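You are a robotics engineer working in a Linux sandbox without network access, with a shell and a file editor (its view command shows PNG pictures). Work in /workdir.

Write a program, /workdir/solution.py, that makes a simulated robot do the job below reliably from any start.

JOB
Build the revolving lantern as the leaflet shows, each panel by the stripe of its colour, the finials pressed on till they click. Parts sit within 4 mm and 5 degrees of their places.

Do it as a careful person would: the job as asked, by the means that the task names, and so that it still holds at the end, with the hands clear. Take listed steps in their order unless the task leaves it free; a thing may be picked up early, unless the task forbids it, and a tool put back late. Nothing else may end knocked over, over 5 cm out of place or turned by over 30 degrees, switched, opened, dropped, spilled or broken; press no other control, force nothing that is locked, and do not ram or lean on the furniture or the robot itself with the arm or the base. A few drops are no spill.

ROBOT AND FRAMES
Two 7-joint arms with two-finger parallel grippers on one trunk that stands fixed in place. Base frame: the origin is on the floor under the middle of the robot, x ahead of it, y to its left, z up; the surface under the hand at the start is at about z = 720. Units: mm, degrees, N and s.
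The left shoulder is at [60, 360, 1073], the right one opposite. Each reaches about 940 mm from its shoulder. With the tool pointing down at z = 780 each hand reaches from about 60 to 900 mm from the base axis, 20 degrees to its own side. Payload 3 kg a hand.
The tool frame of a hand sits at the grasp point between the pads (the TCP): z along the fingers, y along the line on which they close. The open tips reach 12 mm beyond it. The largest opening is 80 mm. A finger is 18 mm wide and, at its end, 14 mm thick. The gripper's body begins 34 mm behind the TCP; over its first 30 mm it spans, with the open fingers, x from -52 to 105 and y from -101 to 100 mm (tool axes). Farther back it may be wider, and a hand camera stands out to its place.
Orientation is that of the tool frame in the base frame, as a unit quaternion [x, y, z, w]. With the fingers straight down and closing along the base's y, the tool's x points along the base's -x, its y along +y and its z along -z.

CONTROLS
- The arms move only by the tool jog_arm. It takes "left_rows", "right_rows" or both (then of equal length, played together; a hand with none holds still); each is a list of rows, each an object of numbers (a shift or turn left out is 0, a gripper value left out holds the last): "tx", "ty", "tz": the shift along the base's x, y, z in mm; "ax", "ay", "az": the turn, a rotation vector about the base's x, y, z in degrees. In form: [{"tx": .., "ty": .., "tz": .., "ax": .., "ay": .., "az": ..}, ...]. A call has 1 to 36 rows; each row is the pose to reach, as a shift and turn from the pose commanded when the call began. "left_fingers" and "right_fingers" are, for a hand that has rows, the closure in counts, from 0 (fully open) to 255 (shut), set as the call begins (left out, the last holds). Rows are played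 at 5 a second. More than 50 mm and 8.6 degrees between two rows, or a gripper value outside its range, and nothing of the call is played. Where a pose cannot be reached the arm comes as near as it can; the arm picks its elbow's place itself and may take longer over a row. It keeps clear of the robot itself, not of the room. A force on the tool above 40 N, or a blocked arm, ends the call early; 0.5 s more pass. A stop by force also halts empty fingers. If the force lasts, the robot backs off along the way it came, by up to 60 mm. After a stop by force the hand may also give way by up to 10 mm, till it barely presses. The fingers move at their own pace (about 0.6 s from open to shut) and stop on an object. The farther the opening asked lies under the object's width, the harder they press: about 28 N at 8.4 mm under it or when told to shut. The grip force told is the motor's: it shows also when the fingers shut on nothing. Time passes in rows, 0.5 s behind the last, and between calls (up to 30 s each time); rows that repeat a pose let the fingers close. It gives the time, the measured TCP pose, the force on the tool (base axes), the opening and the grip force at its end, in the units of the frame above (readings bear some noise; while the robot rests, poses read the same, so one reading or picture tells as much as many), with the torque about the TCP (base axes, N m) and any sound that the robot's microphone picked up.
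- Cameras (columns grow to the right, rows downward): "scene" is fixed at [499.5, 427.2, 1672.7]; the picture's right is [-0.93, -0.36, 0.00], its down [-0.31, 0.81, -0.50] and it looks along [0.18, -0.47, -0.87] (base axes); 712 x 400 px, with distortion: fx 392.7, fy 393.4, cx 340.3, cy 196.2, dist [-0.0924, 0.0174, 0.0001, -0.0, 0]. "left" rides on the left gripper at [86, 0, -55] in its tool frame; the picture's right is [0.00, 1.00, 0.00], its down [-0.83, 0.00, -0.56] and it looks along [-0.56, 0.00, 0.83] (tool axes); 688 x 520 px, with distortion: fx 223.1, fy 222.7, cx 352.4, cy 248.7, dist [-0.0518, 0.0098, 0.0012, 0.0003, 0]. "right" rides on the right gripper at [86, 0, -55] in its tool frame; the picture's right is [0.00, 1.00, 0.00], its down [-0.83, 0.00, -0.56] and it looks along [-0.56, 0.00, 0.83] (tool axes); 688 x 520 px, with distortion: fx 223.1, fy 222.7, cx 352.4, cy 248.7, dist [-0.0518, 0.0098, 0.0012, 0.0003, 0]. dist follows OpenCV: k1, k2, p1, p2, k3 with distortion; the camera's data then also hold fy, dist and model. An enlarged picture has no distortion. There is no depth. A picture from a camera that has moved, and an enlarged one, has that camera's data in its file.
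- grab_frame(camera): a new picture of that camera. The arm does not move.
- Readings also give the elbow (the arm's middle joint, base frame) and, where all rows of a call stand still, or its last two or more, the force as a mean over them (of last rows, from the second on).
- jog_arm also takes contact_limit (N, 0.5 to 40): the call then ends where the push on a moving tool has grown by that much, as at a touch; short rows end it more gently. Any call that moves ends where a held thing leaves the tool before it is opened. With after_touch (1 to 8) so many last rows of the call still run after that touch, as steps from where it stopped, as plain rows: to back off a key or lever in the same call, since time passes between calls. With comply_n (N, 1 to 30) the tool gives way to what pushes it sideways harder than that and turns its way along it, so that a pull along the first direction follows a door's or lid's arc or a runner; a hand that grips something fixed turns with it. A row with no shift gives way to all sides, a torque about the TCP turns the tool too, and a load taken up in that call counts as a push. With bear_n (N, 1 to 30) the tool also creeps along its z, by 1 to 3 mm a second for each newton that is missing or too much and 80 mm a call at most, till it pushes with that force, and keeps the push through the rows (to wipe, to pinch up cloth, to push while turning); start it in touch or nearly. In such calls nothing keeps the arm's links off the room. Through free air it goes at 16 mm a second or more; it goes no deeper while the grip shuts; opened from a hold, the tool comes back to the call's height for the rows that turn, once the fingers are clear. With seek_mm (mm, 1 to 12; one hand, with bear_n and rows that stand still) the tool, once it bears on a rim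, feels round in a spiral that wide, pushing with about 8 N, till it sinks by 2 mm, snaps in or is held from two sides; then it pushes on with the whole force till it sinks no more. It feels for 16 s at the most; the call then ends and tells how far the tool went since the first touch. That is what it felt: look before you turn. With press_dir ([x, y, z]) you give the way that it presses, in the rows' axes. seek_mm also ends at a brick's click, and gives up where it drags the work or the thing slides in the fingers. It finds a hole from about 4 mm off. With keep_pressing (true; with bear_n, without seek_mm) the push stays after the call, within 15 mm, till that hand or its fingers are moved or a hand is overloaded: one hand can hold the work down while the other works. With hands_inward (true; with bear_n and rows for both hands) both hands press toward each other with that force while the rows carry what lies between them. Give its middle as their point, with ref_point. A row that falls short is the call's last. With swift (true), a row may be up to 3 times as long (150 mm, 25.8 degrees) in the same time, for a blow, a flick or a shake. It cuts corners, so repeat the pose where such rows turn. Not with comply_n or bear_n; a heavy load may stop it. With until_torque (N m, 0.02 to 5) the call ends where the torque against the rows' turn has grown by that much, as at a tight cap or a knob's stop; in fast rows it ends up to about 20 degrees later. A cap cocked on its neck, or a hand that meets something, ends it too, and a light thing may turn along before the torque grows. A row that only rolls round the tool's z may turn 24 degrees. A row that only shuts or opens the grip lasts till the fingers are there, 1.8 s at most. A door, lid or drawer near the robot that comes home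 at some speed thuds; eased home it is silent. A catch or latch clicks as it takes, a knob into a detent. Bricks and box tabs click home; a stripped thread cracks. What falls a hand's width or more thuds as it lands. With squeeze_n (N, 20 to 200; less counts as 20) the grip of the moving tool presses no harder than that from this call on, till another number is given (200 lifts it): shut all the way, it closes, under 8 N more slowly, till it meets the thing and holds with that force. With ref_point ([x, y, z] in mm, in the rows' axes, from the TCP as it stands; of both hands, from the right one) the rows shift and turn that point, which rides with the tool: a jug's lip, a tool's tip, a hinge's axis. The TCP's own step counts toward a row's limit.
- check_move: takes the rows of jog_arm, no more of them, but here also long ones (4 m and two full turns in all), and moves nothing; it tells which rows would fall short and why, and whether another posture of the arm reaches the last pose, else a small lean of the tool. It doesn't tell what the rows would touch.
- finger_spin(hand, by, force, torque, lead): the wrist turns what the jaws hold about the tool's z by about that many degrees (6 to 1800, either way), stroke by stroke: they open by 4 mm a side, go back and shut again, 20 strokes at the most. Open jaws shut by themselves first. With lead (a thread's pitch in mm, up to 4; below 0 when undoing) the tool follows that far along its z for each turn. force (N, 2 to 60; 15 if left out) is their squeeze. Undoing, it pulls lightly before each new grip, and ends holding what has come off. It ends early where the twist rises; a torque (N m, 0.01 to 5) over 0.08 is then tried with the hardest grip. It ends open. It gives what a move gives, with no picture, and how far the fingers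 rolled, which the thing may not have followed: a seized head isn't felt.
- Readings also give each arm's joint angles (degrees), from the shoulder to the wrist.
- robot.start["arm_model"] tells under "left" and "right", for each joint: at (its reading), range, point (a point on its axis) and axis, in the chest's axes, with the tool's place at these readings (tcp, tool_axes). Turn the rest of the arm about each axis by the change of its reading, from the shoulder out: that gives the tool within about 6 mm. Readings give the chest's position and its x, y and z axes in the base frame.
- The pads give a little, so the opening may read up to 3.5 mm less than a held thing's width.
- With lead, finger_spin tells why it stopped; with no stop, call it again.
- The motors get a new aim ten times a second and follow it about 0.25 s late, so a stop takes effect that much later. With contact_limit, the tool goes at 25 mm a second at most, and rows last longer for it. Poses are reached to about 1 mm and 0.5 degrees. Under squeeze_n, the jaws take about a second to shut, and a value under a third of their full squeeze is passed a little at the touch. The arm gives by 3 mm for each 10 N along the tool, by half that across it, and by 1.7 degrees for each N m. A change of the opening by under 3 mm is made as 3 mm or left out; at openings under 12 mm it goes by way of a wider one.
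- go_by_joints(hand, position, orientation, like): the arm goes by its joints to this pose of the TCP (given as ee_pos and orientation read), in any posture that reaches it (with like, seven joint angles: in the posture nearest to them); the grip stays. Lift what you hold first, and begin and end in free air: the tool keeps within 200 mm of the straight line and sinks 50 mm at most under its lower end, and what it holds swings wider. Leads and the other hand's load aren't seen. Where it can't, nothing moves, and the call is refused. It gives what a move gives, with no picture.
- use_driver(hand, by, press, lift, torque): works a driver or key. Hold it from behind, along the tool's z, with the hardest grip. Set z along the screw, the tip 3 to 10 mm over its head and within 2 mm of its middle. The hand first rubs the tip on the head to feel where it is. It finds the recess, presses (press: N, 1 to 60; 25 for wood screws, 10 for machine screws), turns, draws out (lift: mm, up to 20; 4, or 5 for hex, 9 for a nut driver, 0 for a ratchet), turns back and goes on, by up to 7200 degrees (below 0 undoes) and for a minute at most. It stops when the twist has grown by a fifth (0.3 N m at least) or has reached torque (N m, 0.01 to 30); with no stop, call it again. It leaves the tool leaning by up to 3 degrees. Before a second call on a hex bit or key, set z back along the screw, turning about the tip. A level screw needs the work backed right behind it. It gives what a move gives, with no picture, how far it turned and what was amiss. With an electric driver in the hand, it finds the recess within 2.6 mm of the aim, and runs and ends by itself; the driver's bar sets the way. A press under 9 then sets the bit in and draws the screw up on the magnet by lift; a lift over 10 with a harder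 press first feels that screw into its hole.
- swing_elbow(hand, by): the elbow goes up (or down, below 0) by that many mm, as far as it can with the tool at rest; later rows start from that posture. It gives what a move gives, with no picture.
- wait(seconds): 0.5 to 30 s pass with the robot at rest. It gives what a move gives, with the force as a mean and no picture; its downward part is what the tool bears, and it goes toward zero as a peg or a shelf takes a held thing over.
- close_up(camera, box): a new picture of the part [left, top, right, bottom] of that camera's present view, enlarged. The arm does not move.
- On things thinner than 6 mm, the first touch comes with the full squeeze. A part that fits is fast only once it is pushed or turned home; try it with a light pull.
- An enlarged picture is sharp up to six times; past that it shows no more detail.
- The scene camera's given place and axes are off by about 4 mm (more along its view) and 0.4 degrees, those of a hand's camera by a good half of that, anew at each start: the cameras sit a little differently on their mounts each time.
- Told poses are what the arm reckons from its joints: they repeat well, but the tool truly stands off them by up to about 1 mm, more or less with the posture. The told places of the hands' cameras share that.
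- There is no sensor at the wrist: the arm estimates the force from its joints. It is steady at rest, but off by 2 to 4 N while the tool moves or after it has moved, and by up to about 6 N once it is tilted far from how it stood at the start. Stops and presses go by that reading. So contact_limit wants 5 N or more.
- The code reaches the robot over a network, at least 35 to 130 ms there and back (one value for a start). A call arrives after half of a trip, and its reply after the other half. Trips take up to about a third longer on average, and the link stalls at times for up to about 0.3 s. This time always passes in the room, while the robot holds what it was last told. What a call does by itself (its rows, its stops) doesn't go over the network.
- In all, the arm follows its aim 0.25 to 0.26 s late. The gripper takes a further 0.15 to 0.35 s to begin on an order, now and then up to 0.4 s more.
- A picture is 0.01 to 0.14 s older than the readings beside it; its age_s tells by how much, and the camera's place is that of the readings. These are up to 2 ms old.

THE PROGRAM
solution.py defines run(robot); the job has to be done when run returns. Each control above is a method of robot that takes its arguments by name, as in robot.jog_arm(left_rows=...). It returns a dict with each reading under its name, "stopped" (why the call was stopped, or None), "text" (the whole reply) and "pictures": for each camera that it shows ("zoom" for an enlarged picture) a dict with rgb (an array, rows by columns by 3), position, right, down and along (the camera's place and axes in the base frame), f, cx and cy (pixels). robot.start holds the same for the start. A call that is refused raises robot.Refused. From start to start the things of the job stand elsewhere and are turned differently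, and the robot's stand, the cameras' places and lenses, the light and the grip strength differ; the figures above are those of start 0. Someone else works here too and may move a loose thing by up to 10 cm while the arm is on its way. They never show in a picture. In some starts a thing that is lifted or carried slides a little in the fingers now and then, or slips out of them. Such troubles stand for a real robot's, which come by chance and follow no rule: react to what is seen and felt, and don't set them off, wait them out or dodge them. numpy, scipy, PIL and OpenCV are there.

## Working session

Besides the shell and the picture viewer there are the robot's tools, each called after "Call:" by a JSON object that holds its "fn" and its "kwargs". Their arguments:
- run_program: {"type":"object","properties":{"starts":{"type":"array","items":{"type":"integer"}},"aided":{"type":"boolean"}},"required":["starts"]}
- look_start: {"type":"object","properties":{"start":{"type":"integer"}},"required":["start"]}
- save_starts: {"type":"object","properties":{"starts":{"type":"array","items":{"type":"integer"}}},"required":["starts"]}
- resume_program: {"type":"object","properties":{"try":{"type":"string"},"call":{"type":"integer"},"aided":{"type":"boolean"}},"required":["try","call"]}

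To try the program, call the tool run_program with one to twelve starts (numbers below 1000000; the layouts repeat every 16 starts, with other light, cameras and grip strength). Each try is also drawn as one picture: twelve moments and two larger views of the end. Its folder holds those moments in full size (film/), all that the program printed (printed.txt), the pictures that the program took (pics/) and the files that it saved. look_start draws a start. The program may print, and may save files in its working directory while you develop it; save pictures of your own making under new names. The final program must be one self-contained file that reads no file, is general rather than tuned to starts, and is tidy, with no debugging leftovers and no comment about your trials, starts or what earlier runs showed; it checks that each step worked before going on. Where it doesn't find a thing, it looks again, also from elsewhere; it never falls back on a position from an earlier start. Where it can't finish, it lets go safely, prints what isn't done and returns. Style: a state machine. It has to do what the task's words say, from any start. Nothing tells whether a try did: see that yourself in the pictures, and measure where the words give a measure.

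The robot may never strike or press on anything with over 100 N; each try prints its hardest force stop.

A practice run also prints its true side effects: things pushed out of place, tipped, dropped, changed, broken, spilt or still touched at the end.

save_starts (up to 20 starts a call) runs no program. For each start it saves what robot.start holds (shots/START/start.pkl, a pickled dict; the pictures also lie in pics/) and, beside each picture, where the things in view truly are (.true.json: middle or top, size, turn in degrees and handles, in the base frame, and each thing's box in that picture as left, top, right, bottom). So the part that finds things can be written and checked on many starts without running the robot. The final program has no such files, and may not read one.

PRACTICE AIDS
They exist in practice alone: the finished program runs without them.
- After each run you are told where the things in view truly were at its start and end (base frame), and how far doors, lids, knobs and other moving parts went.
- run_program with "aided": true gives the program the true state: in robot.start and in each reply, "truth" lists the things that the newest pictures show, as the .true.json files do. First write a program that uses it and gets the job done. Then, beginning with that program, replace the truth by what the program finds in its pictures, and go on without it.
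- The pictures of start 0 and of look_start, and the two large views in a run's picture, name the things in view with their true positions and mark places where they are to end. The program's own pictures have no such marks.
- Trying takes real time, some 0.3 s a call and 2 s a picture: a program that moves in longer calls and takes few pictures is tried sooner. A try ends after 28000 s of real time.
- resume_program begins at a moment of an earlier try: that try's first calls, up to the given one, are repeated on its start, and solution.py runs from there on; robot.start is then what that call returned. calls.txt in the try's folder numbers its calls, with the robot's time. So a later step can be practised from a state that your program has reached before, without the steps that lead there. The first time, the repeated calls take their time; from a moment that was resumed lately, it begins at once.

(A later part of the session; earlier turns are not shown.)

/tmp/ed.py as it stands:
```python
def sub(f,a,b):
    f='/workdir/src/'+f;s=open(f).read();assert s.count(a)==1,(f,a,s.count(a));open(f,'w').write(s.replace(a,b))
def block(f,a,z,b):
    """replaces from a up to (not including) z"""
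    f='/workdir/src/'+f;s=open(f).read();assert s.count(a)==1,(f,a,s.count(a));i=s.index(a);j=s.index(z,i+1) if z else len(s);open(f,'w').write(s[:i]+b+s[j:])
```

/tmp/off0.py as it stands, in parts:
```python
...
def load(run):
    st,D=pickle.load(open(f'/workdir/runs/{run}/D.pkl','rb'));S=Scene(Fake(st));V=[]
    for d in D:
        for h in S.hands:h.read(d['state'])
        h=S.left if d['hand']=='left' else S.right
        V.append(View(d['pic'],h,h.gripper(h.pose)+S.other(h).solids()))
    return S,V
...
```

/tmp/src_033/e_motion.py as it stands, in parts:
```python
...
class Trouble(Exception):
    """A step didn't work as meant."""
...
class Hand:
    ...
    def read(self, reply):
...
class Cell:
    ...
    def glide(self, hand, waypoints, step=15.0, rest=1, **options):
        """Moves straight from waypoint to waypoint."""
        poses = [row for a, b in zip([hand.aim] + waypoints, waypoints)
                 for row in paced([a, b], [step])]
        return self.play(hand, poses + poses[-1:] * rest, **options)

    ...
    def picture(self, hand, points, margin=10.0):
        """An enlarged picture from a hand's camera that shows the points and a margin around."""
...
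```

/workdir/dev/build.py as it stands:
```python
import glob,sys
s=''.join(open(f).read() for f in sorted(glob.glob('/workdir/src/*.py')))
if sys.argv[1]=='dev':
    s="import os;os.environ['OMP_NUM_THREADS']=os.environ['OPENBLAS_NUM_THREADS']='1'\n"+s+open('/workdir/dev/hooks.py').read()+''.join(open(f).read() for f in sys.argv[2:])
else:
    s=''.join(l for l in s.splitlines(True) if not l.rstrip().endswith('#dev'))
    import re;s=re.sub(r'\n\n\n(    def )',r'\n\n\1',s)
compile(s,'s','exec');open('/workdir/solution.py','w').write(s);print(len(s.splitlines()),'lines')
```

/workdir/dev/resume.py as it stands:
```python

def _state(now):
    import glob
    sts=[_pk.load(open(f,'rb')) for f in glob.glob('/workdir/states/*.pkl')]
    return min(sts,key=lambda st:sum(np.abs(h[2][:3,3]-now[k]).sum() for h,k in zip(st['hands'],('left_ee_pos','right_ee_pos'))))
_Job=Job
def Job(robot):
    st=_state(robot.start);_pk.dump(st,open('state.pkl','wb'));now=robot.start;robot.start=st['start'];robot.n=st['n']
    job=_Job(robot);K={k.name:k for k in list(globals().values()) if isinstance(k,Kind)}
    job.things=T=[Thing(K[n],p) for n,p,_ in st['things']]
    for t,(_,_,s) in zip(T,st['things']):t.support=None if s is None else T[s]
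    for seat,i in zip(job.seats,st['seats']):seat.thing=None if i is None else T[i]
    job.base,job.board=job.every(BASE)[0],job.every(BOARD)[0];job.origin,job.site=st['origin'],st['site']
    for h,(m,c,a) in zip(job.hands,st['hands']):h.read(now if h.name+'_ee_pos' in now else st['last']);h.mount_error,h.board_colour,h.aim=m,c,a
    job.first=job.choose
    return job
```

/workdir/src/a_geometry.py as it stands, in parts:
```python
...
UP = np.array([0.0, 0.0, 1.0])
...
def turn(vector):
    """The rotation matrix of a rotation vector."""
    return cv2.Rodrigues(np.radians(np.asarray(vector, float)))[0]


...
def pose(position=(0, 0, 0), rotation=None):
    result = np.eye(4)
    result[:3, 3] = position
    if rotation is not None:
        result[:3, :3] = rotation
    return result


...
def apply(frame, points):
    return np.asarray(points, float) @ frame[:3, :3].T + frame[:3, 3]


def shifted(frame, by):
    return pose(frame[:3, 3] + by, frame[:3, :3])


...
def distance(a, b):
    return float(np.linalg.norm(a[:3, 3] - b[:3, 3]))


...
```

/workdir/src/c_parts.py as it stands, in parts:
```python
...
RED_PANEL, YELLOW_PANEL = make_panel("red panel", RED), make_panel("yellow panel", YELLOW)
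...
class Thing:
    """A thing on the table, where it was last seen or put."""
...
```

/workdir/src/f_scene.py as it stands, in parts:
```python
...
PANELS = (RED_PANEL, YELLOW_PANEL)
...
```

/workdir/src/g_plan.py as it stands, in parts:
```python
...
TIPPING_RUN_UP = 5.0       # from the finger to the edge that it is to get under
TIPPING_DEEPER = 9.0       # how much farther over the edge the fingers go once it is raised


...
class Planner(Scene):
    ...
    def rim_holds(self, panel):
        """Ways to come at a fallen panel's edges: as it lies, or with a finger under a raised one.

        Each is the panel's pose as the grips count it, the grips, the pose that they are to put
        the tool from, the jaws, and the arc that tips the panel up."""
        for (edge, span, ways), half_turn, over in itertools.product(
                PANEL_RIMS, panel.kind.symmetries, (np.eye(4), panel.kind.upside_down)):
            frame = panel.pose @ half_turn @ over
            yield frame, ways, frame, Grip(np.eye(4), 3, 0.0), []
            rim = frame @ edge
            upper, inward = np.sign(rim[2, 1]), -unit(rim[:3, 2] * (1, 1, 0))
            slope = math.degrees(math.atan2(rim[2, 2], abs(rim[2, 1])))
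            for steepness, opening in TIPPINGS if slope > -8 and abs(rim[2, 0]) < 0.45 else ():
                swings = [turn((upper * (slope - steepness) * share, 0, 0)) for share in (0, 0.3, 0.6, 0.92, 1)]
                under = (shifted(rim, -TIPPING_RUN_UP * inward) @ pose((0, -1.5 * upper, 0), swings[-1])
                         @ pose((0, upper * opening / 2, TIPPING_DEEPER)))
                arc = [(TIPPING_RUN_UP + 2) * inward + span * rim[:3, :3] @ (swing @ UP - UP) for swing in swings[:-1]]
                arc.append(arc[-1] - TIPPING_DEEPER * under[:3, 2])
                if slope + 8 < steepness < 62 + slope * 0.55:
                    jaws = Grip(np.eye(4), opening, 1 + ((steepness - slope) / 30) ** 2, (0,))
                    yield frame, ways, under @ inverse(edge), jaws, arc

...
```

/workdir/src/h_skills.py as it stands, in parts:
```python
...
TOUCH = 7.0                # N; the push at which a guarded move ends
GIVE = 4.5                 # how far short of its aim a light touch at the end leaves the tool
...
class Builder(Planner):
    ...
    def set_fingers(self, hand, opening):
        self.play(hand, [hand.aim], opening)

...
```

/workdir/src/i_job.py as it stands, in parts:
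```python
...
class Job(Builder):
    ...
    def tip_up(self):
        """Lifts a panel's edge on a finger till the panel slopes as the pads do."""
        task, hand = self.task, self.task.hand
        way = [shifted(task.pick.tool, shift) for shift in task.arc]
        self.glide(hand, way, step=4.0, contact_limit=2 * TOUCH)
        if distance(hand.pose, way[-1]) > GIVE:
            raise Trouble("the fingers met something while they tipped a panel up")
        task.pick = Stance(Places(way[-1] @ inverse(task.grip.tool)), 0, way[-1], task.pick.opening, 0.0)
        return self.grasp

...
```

```bash
cd /workdir; cat dev/hooks.py; sed -n 1,140p src/e_motion.py
```

```text
import pickle as _pk, time as _tm, os as _os
np.set_printoptions(suppress=True, precision=1, linewidth=250)
def _overlay(view,things,solids):
    im=view.rgb.copy()
    for t in things:
        if t.kind.edges is None:continue
        tr=Trace(view,t,solids,1.0)
        if not tr.count:continue
        off,cl=tr.match(1.0);g=cl*np.exp(-.5*off**2/(.35**2+tr.grain**2))
        for p,q in zip(view.project(tr.points)[0],g): cv2.circle(im,(int(p[0]*16),int(p[1]*16)),24,(0,255,0) if q>.4 else (0,80,255),-1,cv2.LINE_AA,4)
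    return im
class _Logged:
    def __init__(s,r): s.r=r;s.start=r.start;s.Refused=r.Refused;s.n=0;s.f=open('replies.pkl','wb');_pk.dump(r.start,s.f);s.t=0
    def __getattr__(s,name):
        def f(**k):
            try: reply=getattr(s.r,name)(**k)
            except s.r.Refused as e:
                _pk.dump((name,k,str(e)),s.f);raise
            s.n+=1;s.t=reply.get('time_s',s.t)
            slim=dict(reply);slim['pictures']={c:{a:b for a,b in p.items() if a!='rgb'} for c,p in reply.get('pictures',{}).items()}
            _pk.dump((name,k,slim),s.f);s.f.flush()
            if reply.get('stopped') or reply.get('heard'): _LOG.write('   #%d %s stopped=%.70s heard=%s\n'%(s.n,name,reply.get('stopped'),reply.get('heard')))
            return reply
        return f
_LOG=None
def _note(self,what,thing=None,views=(),things=None,plan=None,reply=None,**k):
    n=getattr(self.robot,'n',0);B=self.origin[:3,3] if self.origin is not None else 0
    if what=='state':
        if k['name'] in('recover','unblock','finish','push_back'):_LOG.write('#%d %s\n'%(n,k['name']))
        return
    out=['#%d'%n,what]
    if thing is not None and what in('task','find','found','aside','around'): out+=[thing.kind.name,thing.middle()-B,'tilt %.0f'%tilt_of(thing.pose)]
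    if plan: out+=[plan.hand.name,'c%.1f'%plan.cost,'to',plan.place.frame[:3,3]-B,'tilt %.0f'%tilt_of(plan.place.frame),'z',plan.pick.tool[:3,2]*10,plan.place.tool[:3,2]*10,'t=%.0f real=%.0f cpu=%.0f'%(self.robot.t,_tm.time()-_T0,_tm.process_time())]
    for a,b in k.items(): out+=[a,'%.2f'%b if isinstance(b,float) else b]
    if reply is not None: out+=['F',np.array(reply[self.task.hand.name+'_ft_force'])]
    _LOG.write(' '.join(map(str,out))+'\n');_LOG.flush()
    if views:
        _os.makedirs('ov',exist_ok=True)
        cv2.imwrite('ov/%03d_%s.jpg'%(n,what),np.hstack([cv2.resize(_overlay(v,things or [thing],self.solids()+thing.solids()),(800,600),interpolation=cv2.INTER_AREA) for v in views])[...,::-1])
Scene.note=_note
def run(robot):
    global _LOG,_T0
    _LOG=open('log.txt','w');_T0=_tm.time();_p=print
    globals()['print']=lambda *a:(_p(*a),_LOG.write('#%d PRINT %s\n'%(job.robot.n,' '.join(map(str,a)))),_LOG.flush())
    job=Job(_Logged(robot));job.run();_LOG.write('end t=%.0f real=%.0f cpu=%.0f\n'%(job.robot.t,_tm.time()-_T0,_tm.process_time()));_LOG.close()
# ----------------------------------------------------------------------------------------------
# The robot among the things: clearance, routes, moves and pictures.
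# ----------------------------------------------------------------------------------------------
FULL_OPENING = 80.0
ROUTE_CLEARANCE = 16.0
ROW_SHIFT, ROW_TURN, MOST_ROWS = 45.0, 7.8, 36
SAFE_HEIGHTS = (0, 860, 900, 940, 980, 1020, 1060, 1100, 1160)
ARM_MARGIN = 35.0          # by which the robot keeps its arms farther apart than their shapes need
BUMP = 12.0                # N; more than the reading of the force is ever off by
CROWDED = "other arm"      # in a reply that tells why a row falls short


class Trouble(Exception):
    """A step didn't work as meant."""
    weight = 1


class NoWay(Trouble):
    """A hand can't get to where it is wanted."""


class Slipped(Trouble):
    """A thing has left the fingers."""


class Lost(Trouble):
    """A thing isn't to be found."""
    weight = 3


class Stuck(Trouble):
    """No hand can bring a part to its place."""
    weight = 3


class LanternMoved(Trouble):
    """The base isn't where it was believed to be."""


class Bumped(LanternMoved):
    """A hand has met something on a way that was believed to be clear."""
    weight = 3


class Hand:
    """An arm with its gripper and its camera."""

    def __init__(self, start, name):
        self.name, self.arm = name, Kinematics(start, name)
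        self.load = None               # the thing that it holds
        self.hold = None               # that thing's pose in the tool frame
        self.grip_width = 0.0          # the opening when it took that thing
        self.aim = None                # the pose commanded, which rows count from
        self.read(start)
        self.lens = start["pictures"][name]
        self.mount = inverse(self.pose) @ camera_pose(self.lens)
        self.mount_error, self.board_colour = np.eye(4), BOARD_COLOUR
        self.home = pose((420, self.arm.side * 470, 1120), TOOL_DOWN)

    def read(self, reply):
        rotation = Rotation.from_quat(reply[self.name + "_orientation"]).as_matrix()
        self.settle(pose(reply[self.name + "_ee_pos"], rotation))
        self.joints = np.array(reply[self.name + "_joint angles"], float)
        self.opening = float(reply[self.name + "_gripper_width"])
        self.force = float(np.linalg.norm(reply[self.name + "_ft_force"]))
        if self.aim is None or reply["stopped"]:
            self.aim = self.pose

    def aimed_at(self, target):
        """Notes a command; the arm always rests within its dead band of the pose commanded."""
        off = max(distance(self.pose, target) / 0.9, angle_between(self.pose, target) / 0.6)
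        self.aim = target if off <= 1 else between(self.pose, target, 0 if off > 3 else 1 / off)

    def settle(self, tool):
        self.pose = tool
        if self.load:
            self.load.pose = tool @ self.hold

    def holds(self):
        """Whether the fingers are still as far apart as when they took their load."""
        return self.opening > self.grip_width - min(4.0, 0.6 * self.grip_width)

    def gripper(self, tool):
        return [solid.moved(tool) for solid in PALM[:3] + finger_solids(self.opening)]

    def solids(self, tool=None, joints=None, margin=0.0):
        """The hand and the arm with a margin, as they stand or at another pose."""
        tool, joints = (self.pose, self.joints) if tool is None else (tool, joints)
        middles, radii = self.arm.balls(joints)
        return self.gripper(tool) + [solid.moved(tool) for solid in PALM[3:] + [CAMERA_BODY]] + [
            Solid(pose(middle), (radius, radius, 0.8 * radius), True)
            for middle, radius in zip(middles[0], radii + margin)]


def paced(poses, steps):
    """Poses one row apart along a path, no farther than the step that each stretch allows."""
    times = [0.0]
    for a, b, step in zip(poses, poses[1:], steps):
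        shift, spin = distance(a, b), angle_between(a, b)
        times.append(times[-1] + max((shift + 1.5 * spin) / step, shift / ROW_SHIFT,
                                     spin / ROW_TURN, 1e-6))
    places = np.interp(np.linspace(0, times[-1], math.ceil(times[-1]) + 1)[1:],
                       times, np.arange(len(poses)))
    stretches = np.minimum(places.astype(int), len(poses) - 2)
    return [between(poses[i], poses[i + 1], place - i) for i, place in zip(stretches, places)]


def row_to(target, start):
    spin = turn_vector(target[:3, :3] @ start[:3, :3].T)
    values = np.r_[target[:3, 3] - start[:3, 3], spin].round(3).tolist()
    return dict(zip(("tx", "ty", "tz", "ax", "ay", "az"), values))


def counts(opening):
    return int(round(255 * (1 - np.clip(opening / FULL_OPENING, 0, 1))))


class Cell:
    """The robot and the things that it knows of."""

    def __init__(self, robot):
        self.robot = robot
        self.left, self.right = self.hands = [Hand(robot.start, name) for name in ("left", "right")]
        self.things = []
        self.unexplored = []           # solids around what hasn't been looked at yet
        self.heard = ""

    def call(self, control, **arguments):
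        try:
            reply = getattr(self.robot, control)(**arguments)
        except self.robot.Refused as refusal:
            raise Trouble(f"{control} was refused: {refusal}") from refusal
        self.heard += str(reply.get("heard") or "")
        for hand in self.hands:
            if hand.name + "_ee_pos" in reply:
                hand.read(reply)
        return reply

    def other(self, hand):
        return self.right if hand is self.left else self.left
```

```bash
cd /workdir; cp -r src /tmp/src_039; cat > /tmp/e.py <<'EOF'
exec(open('/workdir/dev/ed.py').read())
sub('g_plan.py','''TIPPING_DEEPER = 9.0       # how much farther over the edge the fingers go once it is raised
''','''TIPPING_PUSH = 10.0        # how far the finger pushes the panel along, so as not to lose its edge
TIPPING_GAP = 14.0         # the opening that the fingers close to for the last of the lift
TIPPING_DEEPER = 9.0       # how much farther over the edge they go once it is raised
''')
block('g_plan.py','''                swings = [turn((upper * (slope - steepness)''','''                if slope + 8 < steepness''','''                lift = max(0.0, steepness + 4 - slope - math.degrees((opening - TIPPING_GAP) / 2 / span))
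                under = (shifted(rim, -TIPPING_RUN_UP * inward)
                         @ pose((0, -1.5 * upper, 0), turn((upper * (slope - steepness), 0, 0)))
                         @ pose((0, upper * opening / 2, TIPPING_DEEPER)))
                arc = [(TIPPING_RUN_UP + 2 + TIPPING_PUSH * math.sqrt(share * min(1.0, lift / 20))) * inward
                       + span * rim[:3, :3] @ (turn((-upper * lift * share, 0, 0)) @ UP - UP)
                       for share in (0, 0.25, 0.6, 1)]
                arc.append(arc[-1] - TIPPING_DEEPER * under[:3, 2])
''')
sub('i_job.py','''        self.glide(hand, way, step=4.0, contact_limit=2 * TOUCH)
        if distance(hand.pose, way[-1]) > GIVE:
            raise Trouble("the fingers met something while they tipped a panel up")
''','''        for stretch in (way[:-1], way[-1:]):
            self.glide(hand, stretch, step=4.0, contact_limit=2 * TOUCH)
            if distance(hand.pose, stretch[-1]) > GIVE:
                raise Trouble("the fingers met something while they tipped a panel up")
            self.set_fingers(hand, TIPPING_GAP)
''')
EOF
python /tmp/e.py; cat dev/ed.py; grep -n "def play" -A48 src/e_motion.py; grep -n "def picture" -A25 src/*.py
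cat > dev/pd3.py <<'EOF'

_Job0=Job
def Job(robot):
    """resumes with one fallen red panel; pictures after each move of a scoop"""
    import glob
    global _state
    _state=lambda now:_pk.load(open('/workdir/states/028_start76_318.pkl','rb'))
    job=_Job0(robot);B=job.origin[:3,3]
    job.things=[t for t in job.things if t.kind not in PANELS]
    job.seats=[s for s in job.seats if s.step<6]+[s for s in job.seats if s.kind is RED_PANEL][-1:]
    rot=turn((90,0,0));p=Thing(RED_PANEL,pose(B+AT-rot@RED_PANEL.middle,rot));p.in_doubt=True;job.things.append(p)
    for h in job.hands:h.aim=h.pose
    job.push_back=job.finish
    play=job.play;job.film=False
    def play2(hand,poses,opening=None,**k):
        r=play(hand,poses,opening,**k)
        if job.film:
            v=job.picture(hand,apply(hand.pose,np.array([[-30,-50,12],[30,50,12],[0,0,80.]])),10)
            cv2.imwrite('sc_%03d.jpg'%job.robot.n,cv2.resize(v.rgb,(640,480))[...,::-1])
        return r
    tip,grasp,reach=job.tip_up,job.grasp,job.reach
    def reach2(*a):job.film=bool(job.task.arc);return reach(*a)
    def grasp2():
        try:return grasp()
        finally:job.film=False
    job.play,job.reach,job.grasp=play2,reach2,grasp2
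    return job
AT=np.array((122,-226,1.2))
MOST_TROUBLES=4
EOF
ls states; python dev/build.py dev dev/resume.py dev/pd3.py
```

```text
def sub(f,a,b):
    f='/workdir/src/'+f;s=open(f).read();assert s.count(a)==1,(f,a,s.count(a));open(f,'w').write(s.replace(a,b))
def block(f,a,z,b):
    """replaces from a up to (not including) z"""
    f='/workdir/src/'+f;s=open(f).read();assert s.count(a)==1,(f,a,s.count(a));i=s.index(a);j=s.index(z,i+1) if z else len(s);open(f,'w').write(s[:i]+b+s[j:])
146:    def play(self, hand, poses, opening=None, **options):
147-        """Leads the tool through poses, one to a row, and gives the last call's reply."""
148-        if opening is not None:
149-            options[hand.name + "_fingers"] = counts(opening)
150-        while True:
151-            near = itertools.takewhile(lambda target: angle_between(target, hand.aim) < 170, poses[:MOST_ROWS])
152-            rows = [row_to(target, hand.aim) for target in near]
153-            reply = self.call("jog_arm", **{hand.name + "_rows": rows}, **options)
154-            reached, poses = poses[len(rows) - 1], poses[len(rows):]
155-            if not reply["stopped"]:
156-                hand.aimed_at(reached)
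157-            if hand.load and opening is None and not hand.holds():
158-                raise Slipped(f"a {hand.load.kind.name} has slipped out of the fingers")
159-            if CROWDED in reply["text"] and distance(hand.pose, reached) > 2:
160-                raise NoWay("the arms are in each other's way")
161-            if reply["stopped"] or not poses or distance(hand.pose, reached) > 4:
162-                return reply
163-
164-    def glide(self, hand, waypoints, step=15.0, rest=1, **options):
165-        """Moves straight from waypoint to waypoint."""
166-        poses = [row for a, b in zip([hand.aim] + waypoints, waypoints)
167-                 for row in paced([a, b], [step])]
168-        return self.play(hand, poses + poses[-1:] * rest, **options)
169-
170-    def clearances(self, hand, joints, opening, solids):
171-        """The room around the hand, its load and its arm, at each posture of a path."""
172-        skin = [PALM_SKIN[::2], finger_skin(opening)[::2], finger_skin(hand.opening)[1::2]]
173-        skin = np.vstack(skin + ([apply(hand.hold, hand.load.kind.skin)] if hand.load else []))
174-        middles, radii = hand.arm.balls(joints)
175-        for tool, balls in zip(hand.arm.forward(joints)[0], middles):
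176-            yield min(least_gap(apply(tool, skin), solids), least_gap(balls, solids, radii))
177-
178-    def exits(self, hand, tool, joints, height, aside, opening, solids):
179-        """Clear ways from a pose, first aside and then up to a height, as postures and their room."""
180-        rise, first = max(0.0, height - tool[2, 3]), shifted(tool, aside)
181-        for back in (0.0, 0.5) if rise else (0.0,):
182-            top = hand.arm.within_reach(shifted(first, rise * (UP - back * tool[:3, 2] * (1, 1, 0))))
183-            path = hand.arm.follow(joints, [first] * any(aside) + ([top] if rise else []))
184-            if path is not None:
185-                room = list(self.clearances(hand, path, opening, solids))
186-                if min(room) > min(room[0], 8.0) - 2:
187-                    yield path, room
188-
189-    def route(self, hand, target, posture, opening, solids):
190-        """The rows of a clear way to the target in that posture, or None."""
191-        lowest, afar = min(hand.pose[2, 3], target[2, 3]), distance(hand.pose, target) > 70
192-        heights = [height for height in SAFE_HEIGHTS
193-                   if height > lowest or (height == 0 and (lowest >= SAFE_HEIGHTS[1] or not afar))]
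194-        outward, ways_in = np.array((0, hand.arm.side, 0)), {}
src/e_motion.py:267:    def picture(self, hand, points, margin=10.0):
src/e_motion.py-268-        """An enlarged picture from a hand's camera that shows the points and a margin around."""
src/e_motion.py-269-        lens, local = hand.lens, apply(inverse(hand.pose @ hand.mount), np.atleast_2d(points))
src/e_motion.py-270-        depth = np.maximum(local[:, 2], 10.0)
src/e_motion.py-271-        flat = np.clip(local[:, :2] / depth[:, None], -1.8, 1.8)
src/e_motion.py-272-        square = (flat ** 2).sum(1, keepdims=True)
src/e_motion.py-273-        flat *= 1 + lens["dist"][0] * square + lens["dist"][1] * square ** 2
src/e_motion.py-274-        pixels = flat * lens["f"] + (lens["cx"], lens["cy"])
src/e_motion.py-275-        size = np.array(lens["rgb"].shape[1::-1], float)
src/e_motion.py-276-        border = (margin * lens["f"] / depth)[:, None]
src/e_motion.py-277-        low, high = np.clip((pixels - border).min(0), 0, size), np.clip((pixels + border).max(0), 0, size)
src/e_motion.py-278-        span = size * max(((high - low) / size).max(), 1 / 6)
src/e_motion.py-279-        corner = np.clip((low + high - span) / 2, 0, size - span)
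src/e_motion.py-280-        reply = self.call("close_up", camera=hand.name,
src/e_motion.py-281-                          box=np.r_[corner, corner + span].round().astype(int).tolist())
src/e_motion.py-282-        blockers = hand.gripper(hand.pose) + self.other(hand).solids()
src/e_motion.py-283-        return View(reply["pictures"]["zoom"], hand, blockers)
src/e_motion.py-284-
src/e_motion.py-285-    def viewpoints(self, hand, points, azimuth, elevation, reach, spin=None, period=360.0,
src/e_motion.py-286-                   keep_off=(), hidden_by=None):
src/e_motion.py-287-        """Tool poses and postures from which the camera sees the points, the best first.
src/e_motion.py-288-
src/e_motion.py-289-        It is wanted at that azimuth (within the period), elevation and reach from them."""
src/e_motion.py-290-        points = np.atleast_2d(points)
src/e_motion.py-291-        target = points.mean(0)
src/e_motion.py-292-        outward = heading(target - hand.arm.shoulder)
028_start74_293.pkl
028_start76_320.pkl
028_start79_335.pkl
3002 lines
```

```bash
cd /workdir; sed -i 's/028_start76_318/028_start76_320/' dev/pd3.py; python dev/build.py dev dev/resume.py dev/pd3.py
```

```text
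3002 lines
```

Call:
{"fn": "resume_program", "kwargs": {"try": "039_start76", "call": 402}}

```text
start 76: the program ran to its end; ended at 888 s after 134 calls; force stops 0; side effects: lantern panel1 on the floor; lantern panel2 on the floor; lantern panel3 on the floor; picture: runs/040_start76/film.png
truly, at the start (base frame, mm): lantern post middle [615.0, 170.0, 811.0], turned -90.0 degrees; red lantern panel middle [782.0, -405.0, 791.0], turned -90.0 degrees; lantern post middle [615.0, 120.0, 811.0], turned -90.0 degrees; yellow lantern panel middle [717.0, -405.0, 791.0], turned -90.0 degrees; lantern post middle [615.0, 70.0, 811.0], turned -90.0 degrees; red lantern panel middle [717.0, -542.0, 791.0], turned -90.0 degrees; lantern post middle [615.0, 20.0, 811.0], turned -90.0 degrees; yellow lantern panel middle [782.0, -542.0, 791.0], turned -90.0 degrees; battery tea light middle [562.0, -120.0, 749.0], turned 178.0 degrees; battery tea light middle [548.0, -239.0, 744.0], turned -28.0 degrees; lantern spindle middle [615.0, 220.0, 791.0], turned -90.0 degrees; carp carousel middle [838.0, -402.0, 766.0], turned -161.0 degrees; lantern crown middle [760.0, 90.0, 744.0], turned -90.0 degrees; gilt finial middle [637.0, -118.0, 741.0], turned -148.0 degrees; gilt finial middle [610.0, -150.0, 744.0], turned -90.0 degrees; gilt finial middle [649.0, -222.0, 741.0], turned 175.0 degrees
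truly, at the end (base frame, mm): lantern post middle [702.0, -122.0, 819.0], turned -90.0 degrees; red lantern panel middle [887.0, -403.0, 732.0], turned -85.0 degrees; lantern post middle [818.0, -238.0, 819.0], turned 178.0 degrees; yellow lantern panel middle [463.0, -699.0, 1.0], turned -90.0 degrees; lantern post middle [818.0, -122.0, 819.0], turned 179.0 degrees; red lantern panel middle [469.0, -548.0, 1.0], turned 175.0 degrees; lantern post middle [702.0, -238.0, 819.0], turned -90.0 degrees; yellow lantern panel middle [336.0, -700.0, 1.0], turned -90.0 degrees; battery tea light middle [759.0, -150.0, 771.0], turned 173.0 degrees; battery tea light middle [759.0, -211.0, 771.0], turned -171.0 degrees; lantern spindle middle [760.0, -180.0, 798.0], turned -56.0 degrees; carp carousel middle [760.0, -180.0, 838.0], turned -114.0 degrees; lantern crown middle [760.0, 90.0, 744.0], turned -90.0 degrees; gilt finial middle [576.0, -312.0, 744.0], turned -106.0 degrees; gilt finial middle [610.0, -150.0, 744.0], turned -90.0 degrees; gilt finial middle [686.0, 218.0, 744.0], turned 32.0 degrees
Trouble: the fingers didn't close on a red panel.
Trouble: the fingers didn't close on a red panel.
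Trouble: no red panel can be brought to its place.
Not in place: red panel.
```

```bash
cd /workdir/runs/040_start76; grep -v around log.txt | cut -c1-200; ls sc_*; python -c "
import cv2,glob,numpy as np
f=sorted(glob.glob('sc_*.jpg'))[:6];im=[cv2.imread(x) for x in f]
cv2.imwrite('/workdir/a.png',np.vstack([np.hstack(im[:3]),np.hstack(im[3:6])]))"
```

```text
#330 find red panel [ 127.  -224.7    0.1] tilt 101 quality 0.93
#330 found red panel [ 127.  -224.7    0.1] tilt 101 q 0.93
#330 unblock
#330 task red panel [ 127.  -224.7    0.1] tilt 101 right c0.8 to [  62.2 -224.6   11.6] tilt 101 z [ 2.6  0.  -9.7] [ 2.6  0.  -9.7] t=713 real=30 cpu=6
#332 confirm quality 0.91 moved [-0.9 -0.   0.6]
   #334 jog_arm stopped=stopped in row 13 (right hand): the force on the tool changed by as mu heard=None
#336 push off [-5.4  0.6 -8.2] way [-6.  0. -0.] F [ 1.8 -0.8  3.1]
#346 find red panel [ 122.8 -224.6    1.1] tilt 102 quality 0.92
#346 found red panel [ 122.8 -224.6    1.1] tilt 102 q 0.92
#354 task red panel [ 122.8 -224.6    1.1] tilt 102 right c24.8 to [-57.7   0.5  68.3] tilt 0 z [ 4.8 -0.  -8.7] [  0.  -0. -10.] t=748 real=87 cpu=11
#357 confirm quality 0.91 moved [0.3 0.8 0.7]
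#369 grip width 0.00
#371 PRINT Trouble: the fingers didn't close on a red panel.
#371 recover
#382 find red panel [ 128.  -223.6   -0. ] tilt 101 quality 0.91
#382 found red panel [ 128.  -223.6   -0. ] tilt 101 q 0.91
#390 unblock
#390 task red panel [ 128.  -223.6   -0. ] tilt 101 right c2.4 to [  62.2 -225.8   11. ] tilt 101 z [ 2.2 -1.3 -9.7] [ 2.2 -1.3 -9.7] t=796 real=167 cpu=17
#393 confirm quality 0.92 moved [-0.6  0.2  0.3]
   #395 jog_arm stopped=stopped in row 13 (right hand): the force on the tool changed by as mu heard=None
#397 push off [-6.9  0.3 -7.6] way [-7.3 -0.2 -0. ] F [ 2.4 -0.1  3.4]
#409 find red panel [ 122.9 -223.3    0.9] tilt 102 quality 0.92
#409 found red panel [ 122.9 -223.3    0.9] tilt 102 q 0.92
#417 task red panel [ 122.9 -223.3    0.9] tilt 102 right c24.9 to [-57.7   0.5  68.3] tilt 0 z [ 4.8  0.3 -8.7] [  0.  -0. -10.] t=836 real=228 cpu=22
#420 confirm quality 0.91 moved [0.1 0.6 0.5]
#432 grip width 0.00
#434 PRINT Trouble: the fingers didn't close on a red panel.
#434 recover
#445 find red panel [ 128.1 -222.7    0.2] tilt 100 quality 0.91
#445 found red panel [ 128.1 -222.7    0.2] tilt 100 q 0.91
#453 unblock
#453 PRINT Trouble: no red panel can be brought to its place.
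#453 finish
#454 PRINT Not in place: red panel.
end t=888 real=303 cpu=26
sc_359.jpg
sc_361.jpg
sc_363.jpg
sc_365.jpg
sc_367.jpg
sc_369.jpg
sc_371.jpg
sc_422.jpg
sc_424.jpg
sc_426.jpg
sc_428.jpg
sc_430.jpg
sc_432.jpg
sc_434.jpg
```

View /workdir/a.png

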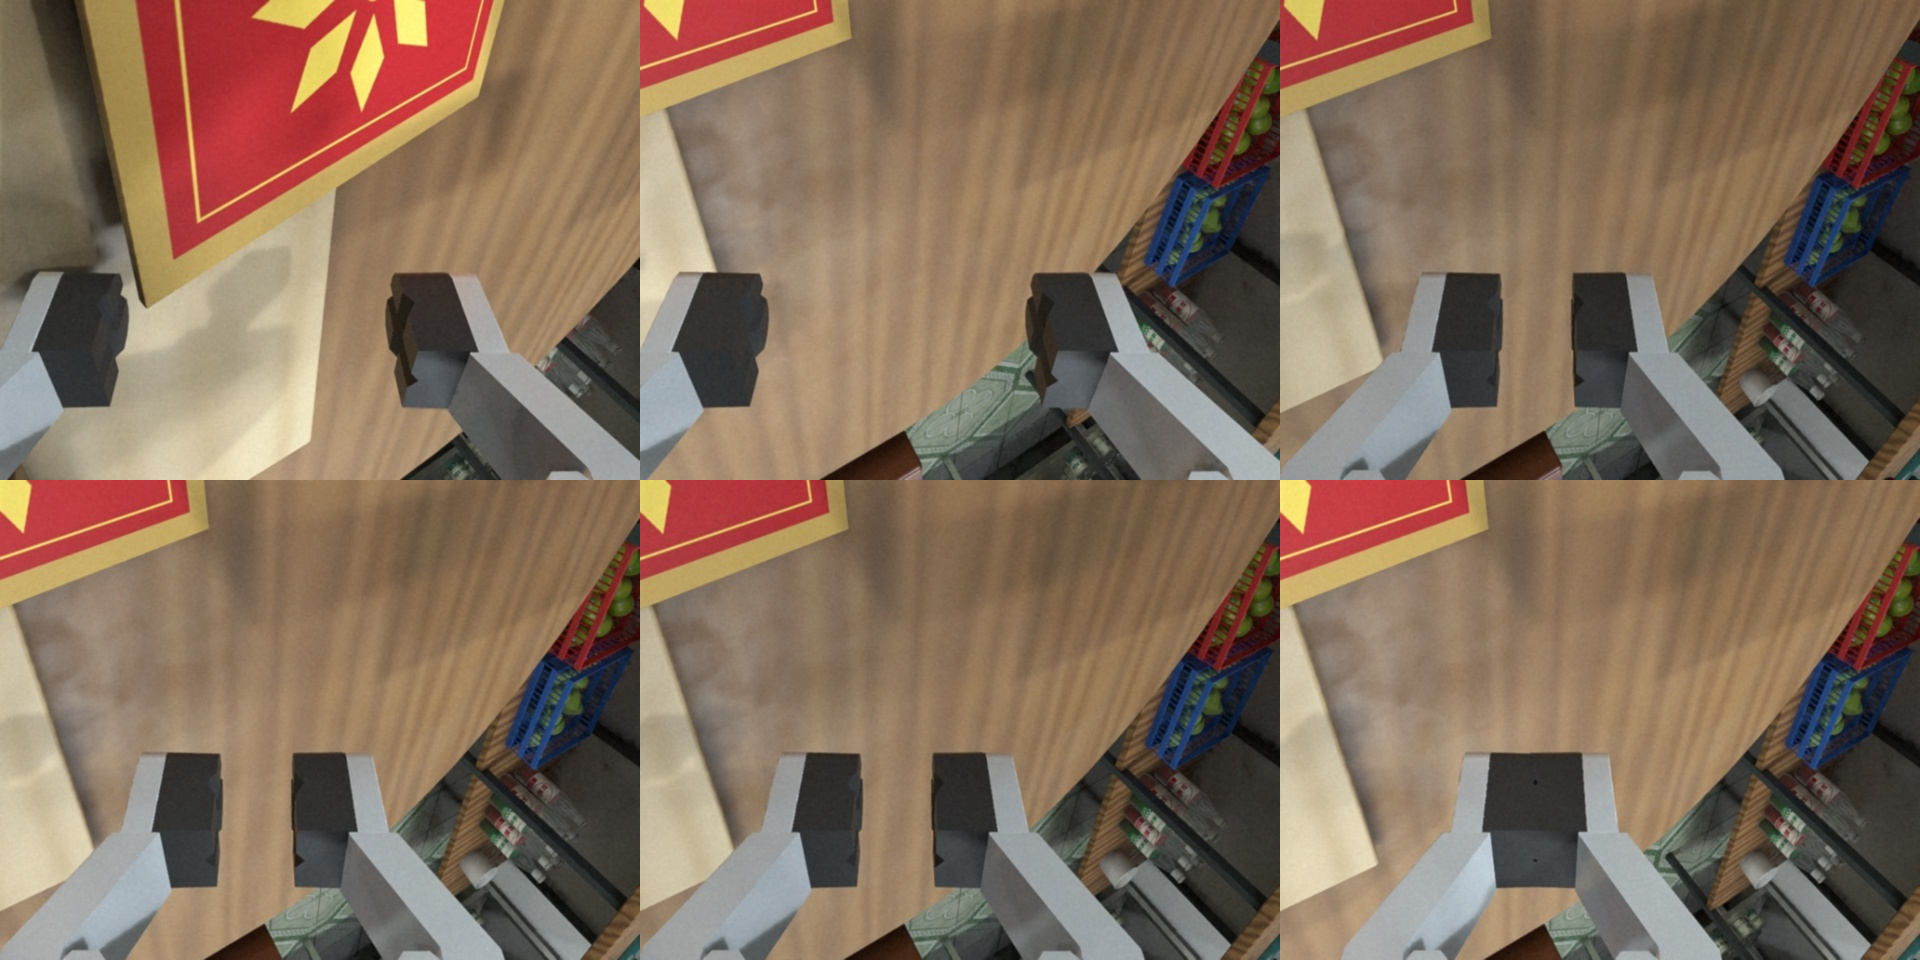

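```bash
cd /workdir; grep -n "def panel_rim" -A16 src/c_parts.py; grep -n "task red\|task yellow\|grip width\|found" runs/036_start76/log.txt | cut -c1-190 | tail -12; cat /tmp/t7.py | head -30
```

```text
267:def panel_rim(frame, span, places, leans):
268-    """An edge of a panel: a frame whose z points off it, the span to the other edge, and its grips."""
269-    holds = [((x, 0, depth), cost + (depth + 9) / 2) for x, cost in places for depth in (-9, -6, -3)]
270-    return frame, span, [Grip(frame @ grip.tool, 3, grip.penalty + 4 * ((frame @ grip.tool)[2, 0] < -0.7))
271-                         for grip in grips(3, holds, leans)]
272-
273-
274-def make_crown():
275-    top = CROWN_THICKNESS
276-    beams = [box((-73, 73), (47, 73), (0, top)).moved(flat_pose(0, 0, 0, 90 * i)) for i in range(4)]
277-    edges = [box_edges(box((-73, 73), (-73, 73), (0, top)), 6, RED),
278-             frame_mark(UP * top, (47, 0, 0), (0, 47, 0), 6, RED, inside=False)]
279-    edges += [ring_mark((POST_OFFSET * x, POST_OFFSET * y, top), 5.8, 4, ANY) for x, y in CORNERS]
280-    along = (-40, 0, 40)
281-    inner = [spots(RED, along, (-60, 60), [top]), spots(RED, (-60, 60), along, [top]),
282-             spots(RED, (-68, 68), (-68, 68), [top])]
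283-    outer = [spots(RED, along, (-84, 84), [top]), spots(RED, (-84, 84), along, [top]),
44:#404 task red panel [   3.  -109.3   22.2] tilt 74 right c24.0 to [58.8  0.2 77.7] tilt 0 z [ 5.3  3.5 -7.7] [-0.   9.8 -1.7] t=709 real=205 cpu=40
46:#410 grip width 2.40
60:#455 found red panel [  84.4 -149.9    1.4] tilt 90 q 0.89
64:#463 task yellow panel [  22.7 -362.6   58.2] tilt 2 right c1.3 to [  9.8 -56.4  28.6] tilt 0 z [ -0.3  -0.  -10. ] [  0.  -0. -10.] t=824 real=393 cpu=52
67:#469 grip width 2.40
73:#483 found yellow panel [ 21.3 -76.8  57.6] tilt 13 q 0.72
79:#492 task yellow panel [ 21.3 -76.8  57.6] tilt 13 right c6.5 to [  9.8 -56.4  28.6] tilt 0 z [  0.  -0. -10.] [  0.  -0. -10.] t=873 real=457 cpu=61
82:#499 grip width 2.40
92:#531 found red panel [  87.9 -172.2    1.2] tilt 90 q 0.88
97:#540 found red panel [  88.2 -172.8    1.8] tilt 90 q 0.87
102:#549 found red panel [  88.3 -172.9    1.6] tilt 90 q 0.87
107:#558 found red panel [  88.2 -172.8    1.6] tilt 90 q 0.87
exec(open('/workdir/dev/rp.py').read())
for shift in (((0,0,0),(50,100,0))[int(sys.argv[1])],):
  for mid,yaw in [((108,-236),-176),((93.4,-224),-90),((117,-287),-62),((84.6,-150),-174)]:
    job=job_from('/workdir/states/028_start76_320.pkl')
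    for t in job.things:t.pose=shifted(t.pose,shift)
    job.origin=job.site=shifted(job.origin,shift);B=job.origin[:3,3]
    f=last_panel(job,RED_PANEL,mk(RED_PANEL,B+(*mid,1.9),turn((0,0,yaw))@turn((90,0,0))))
    for _ in range(3):
        runs=job.panel_nudges(f)
        p=show(job,str(B[:2])+str(f.middle()-B)+' %d'%len(runs))
        if not p or not p.is_nudge:break
        way=(p.place.frame-p.pick.frame)[:3,3];way-=3*unit(way)
        ways,end=min(runs,key=lambda r:np.linalg.norm(r[0][0]-way))
        f.pose=end if len(ways)==1 else shifted(f.pose,way)
```

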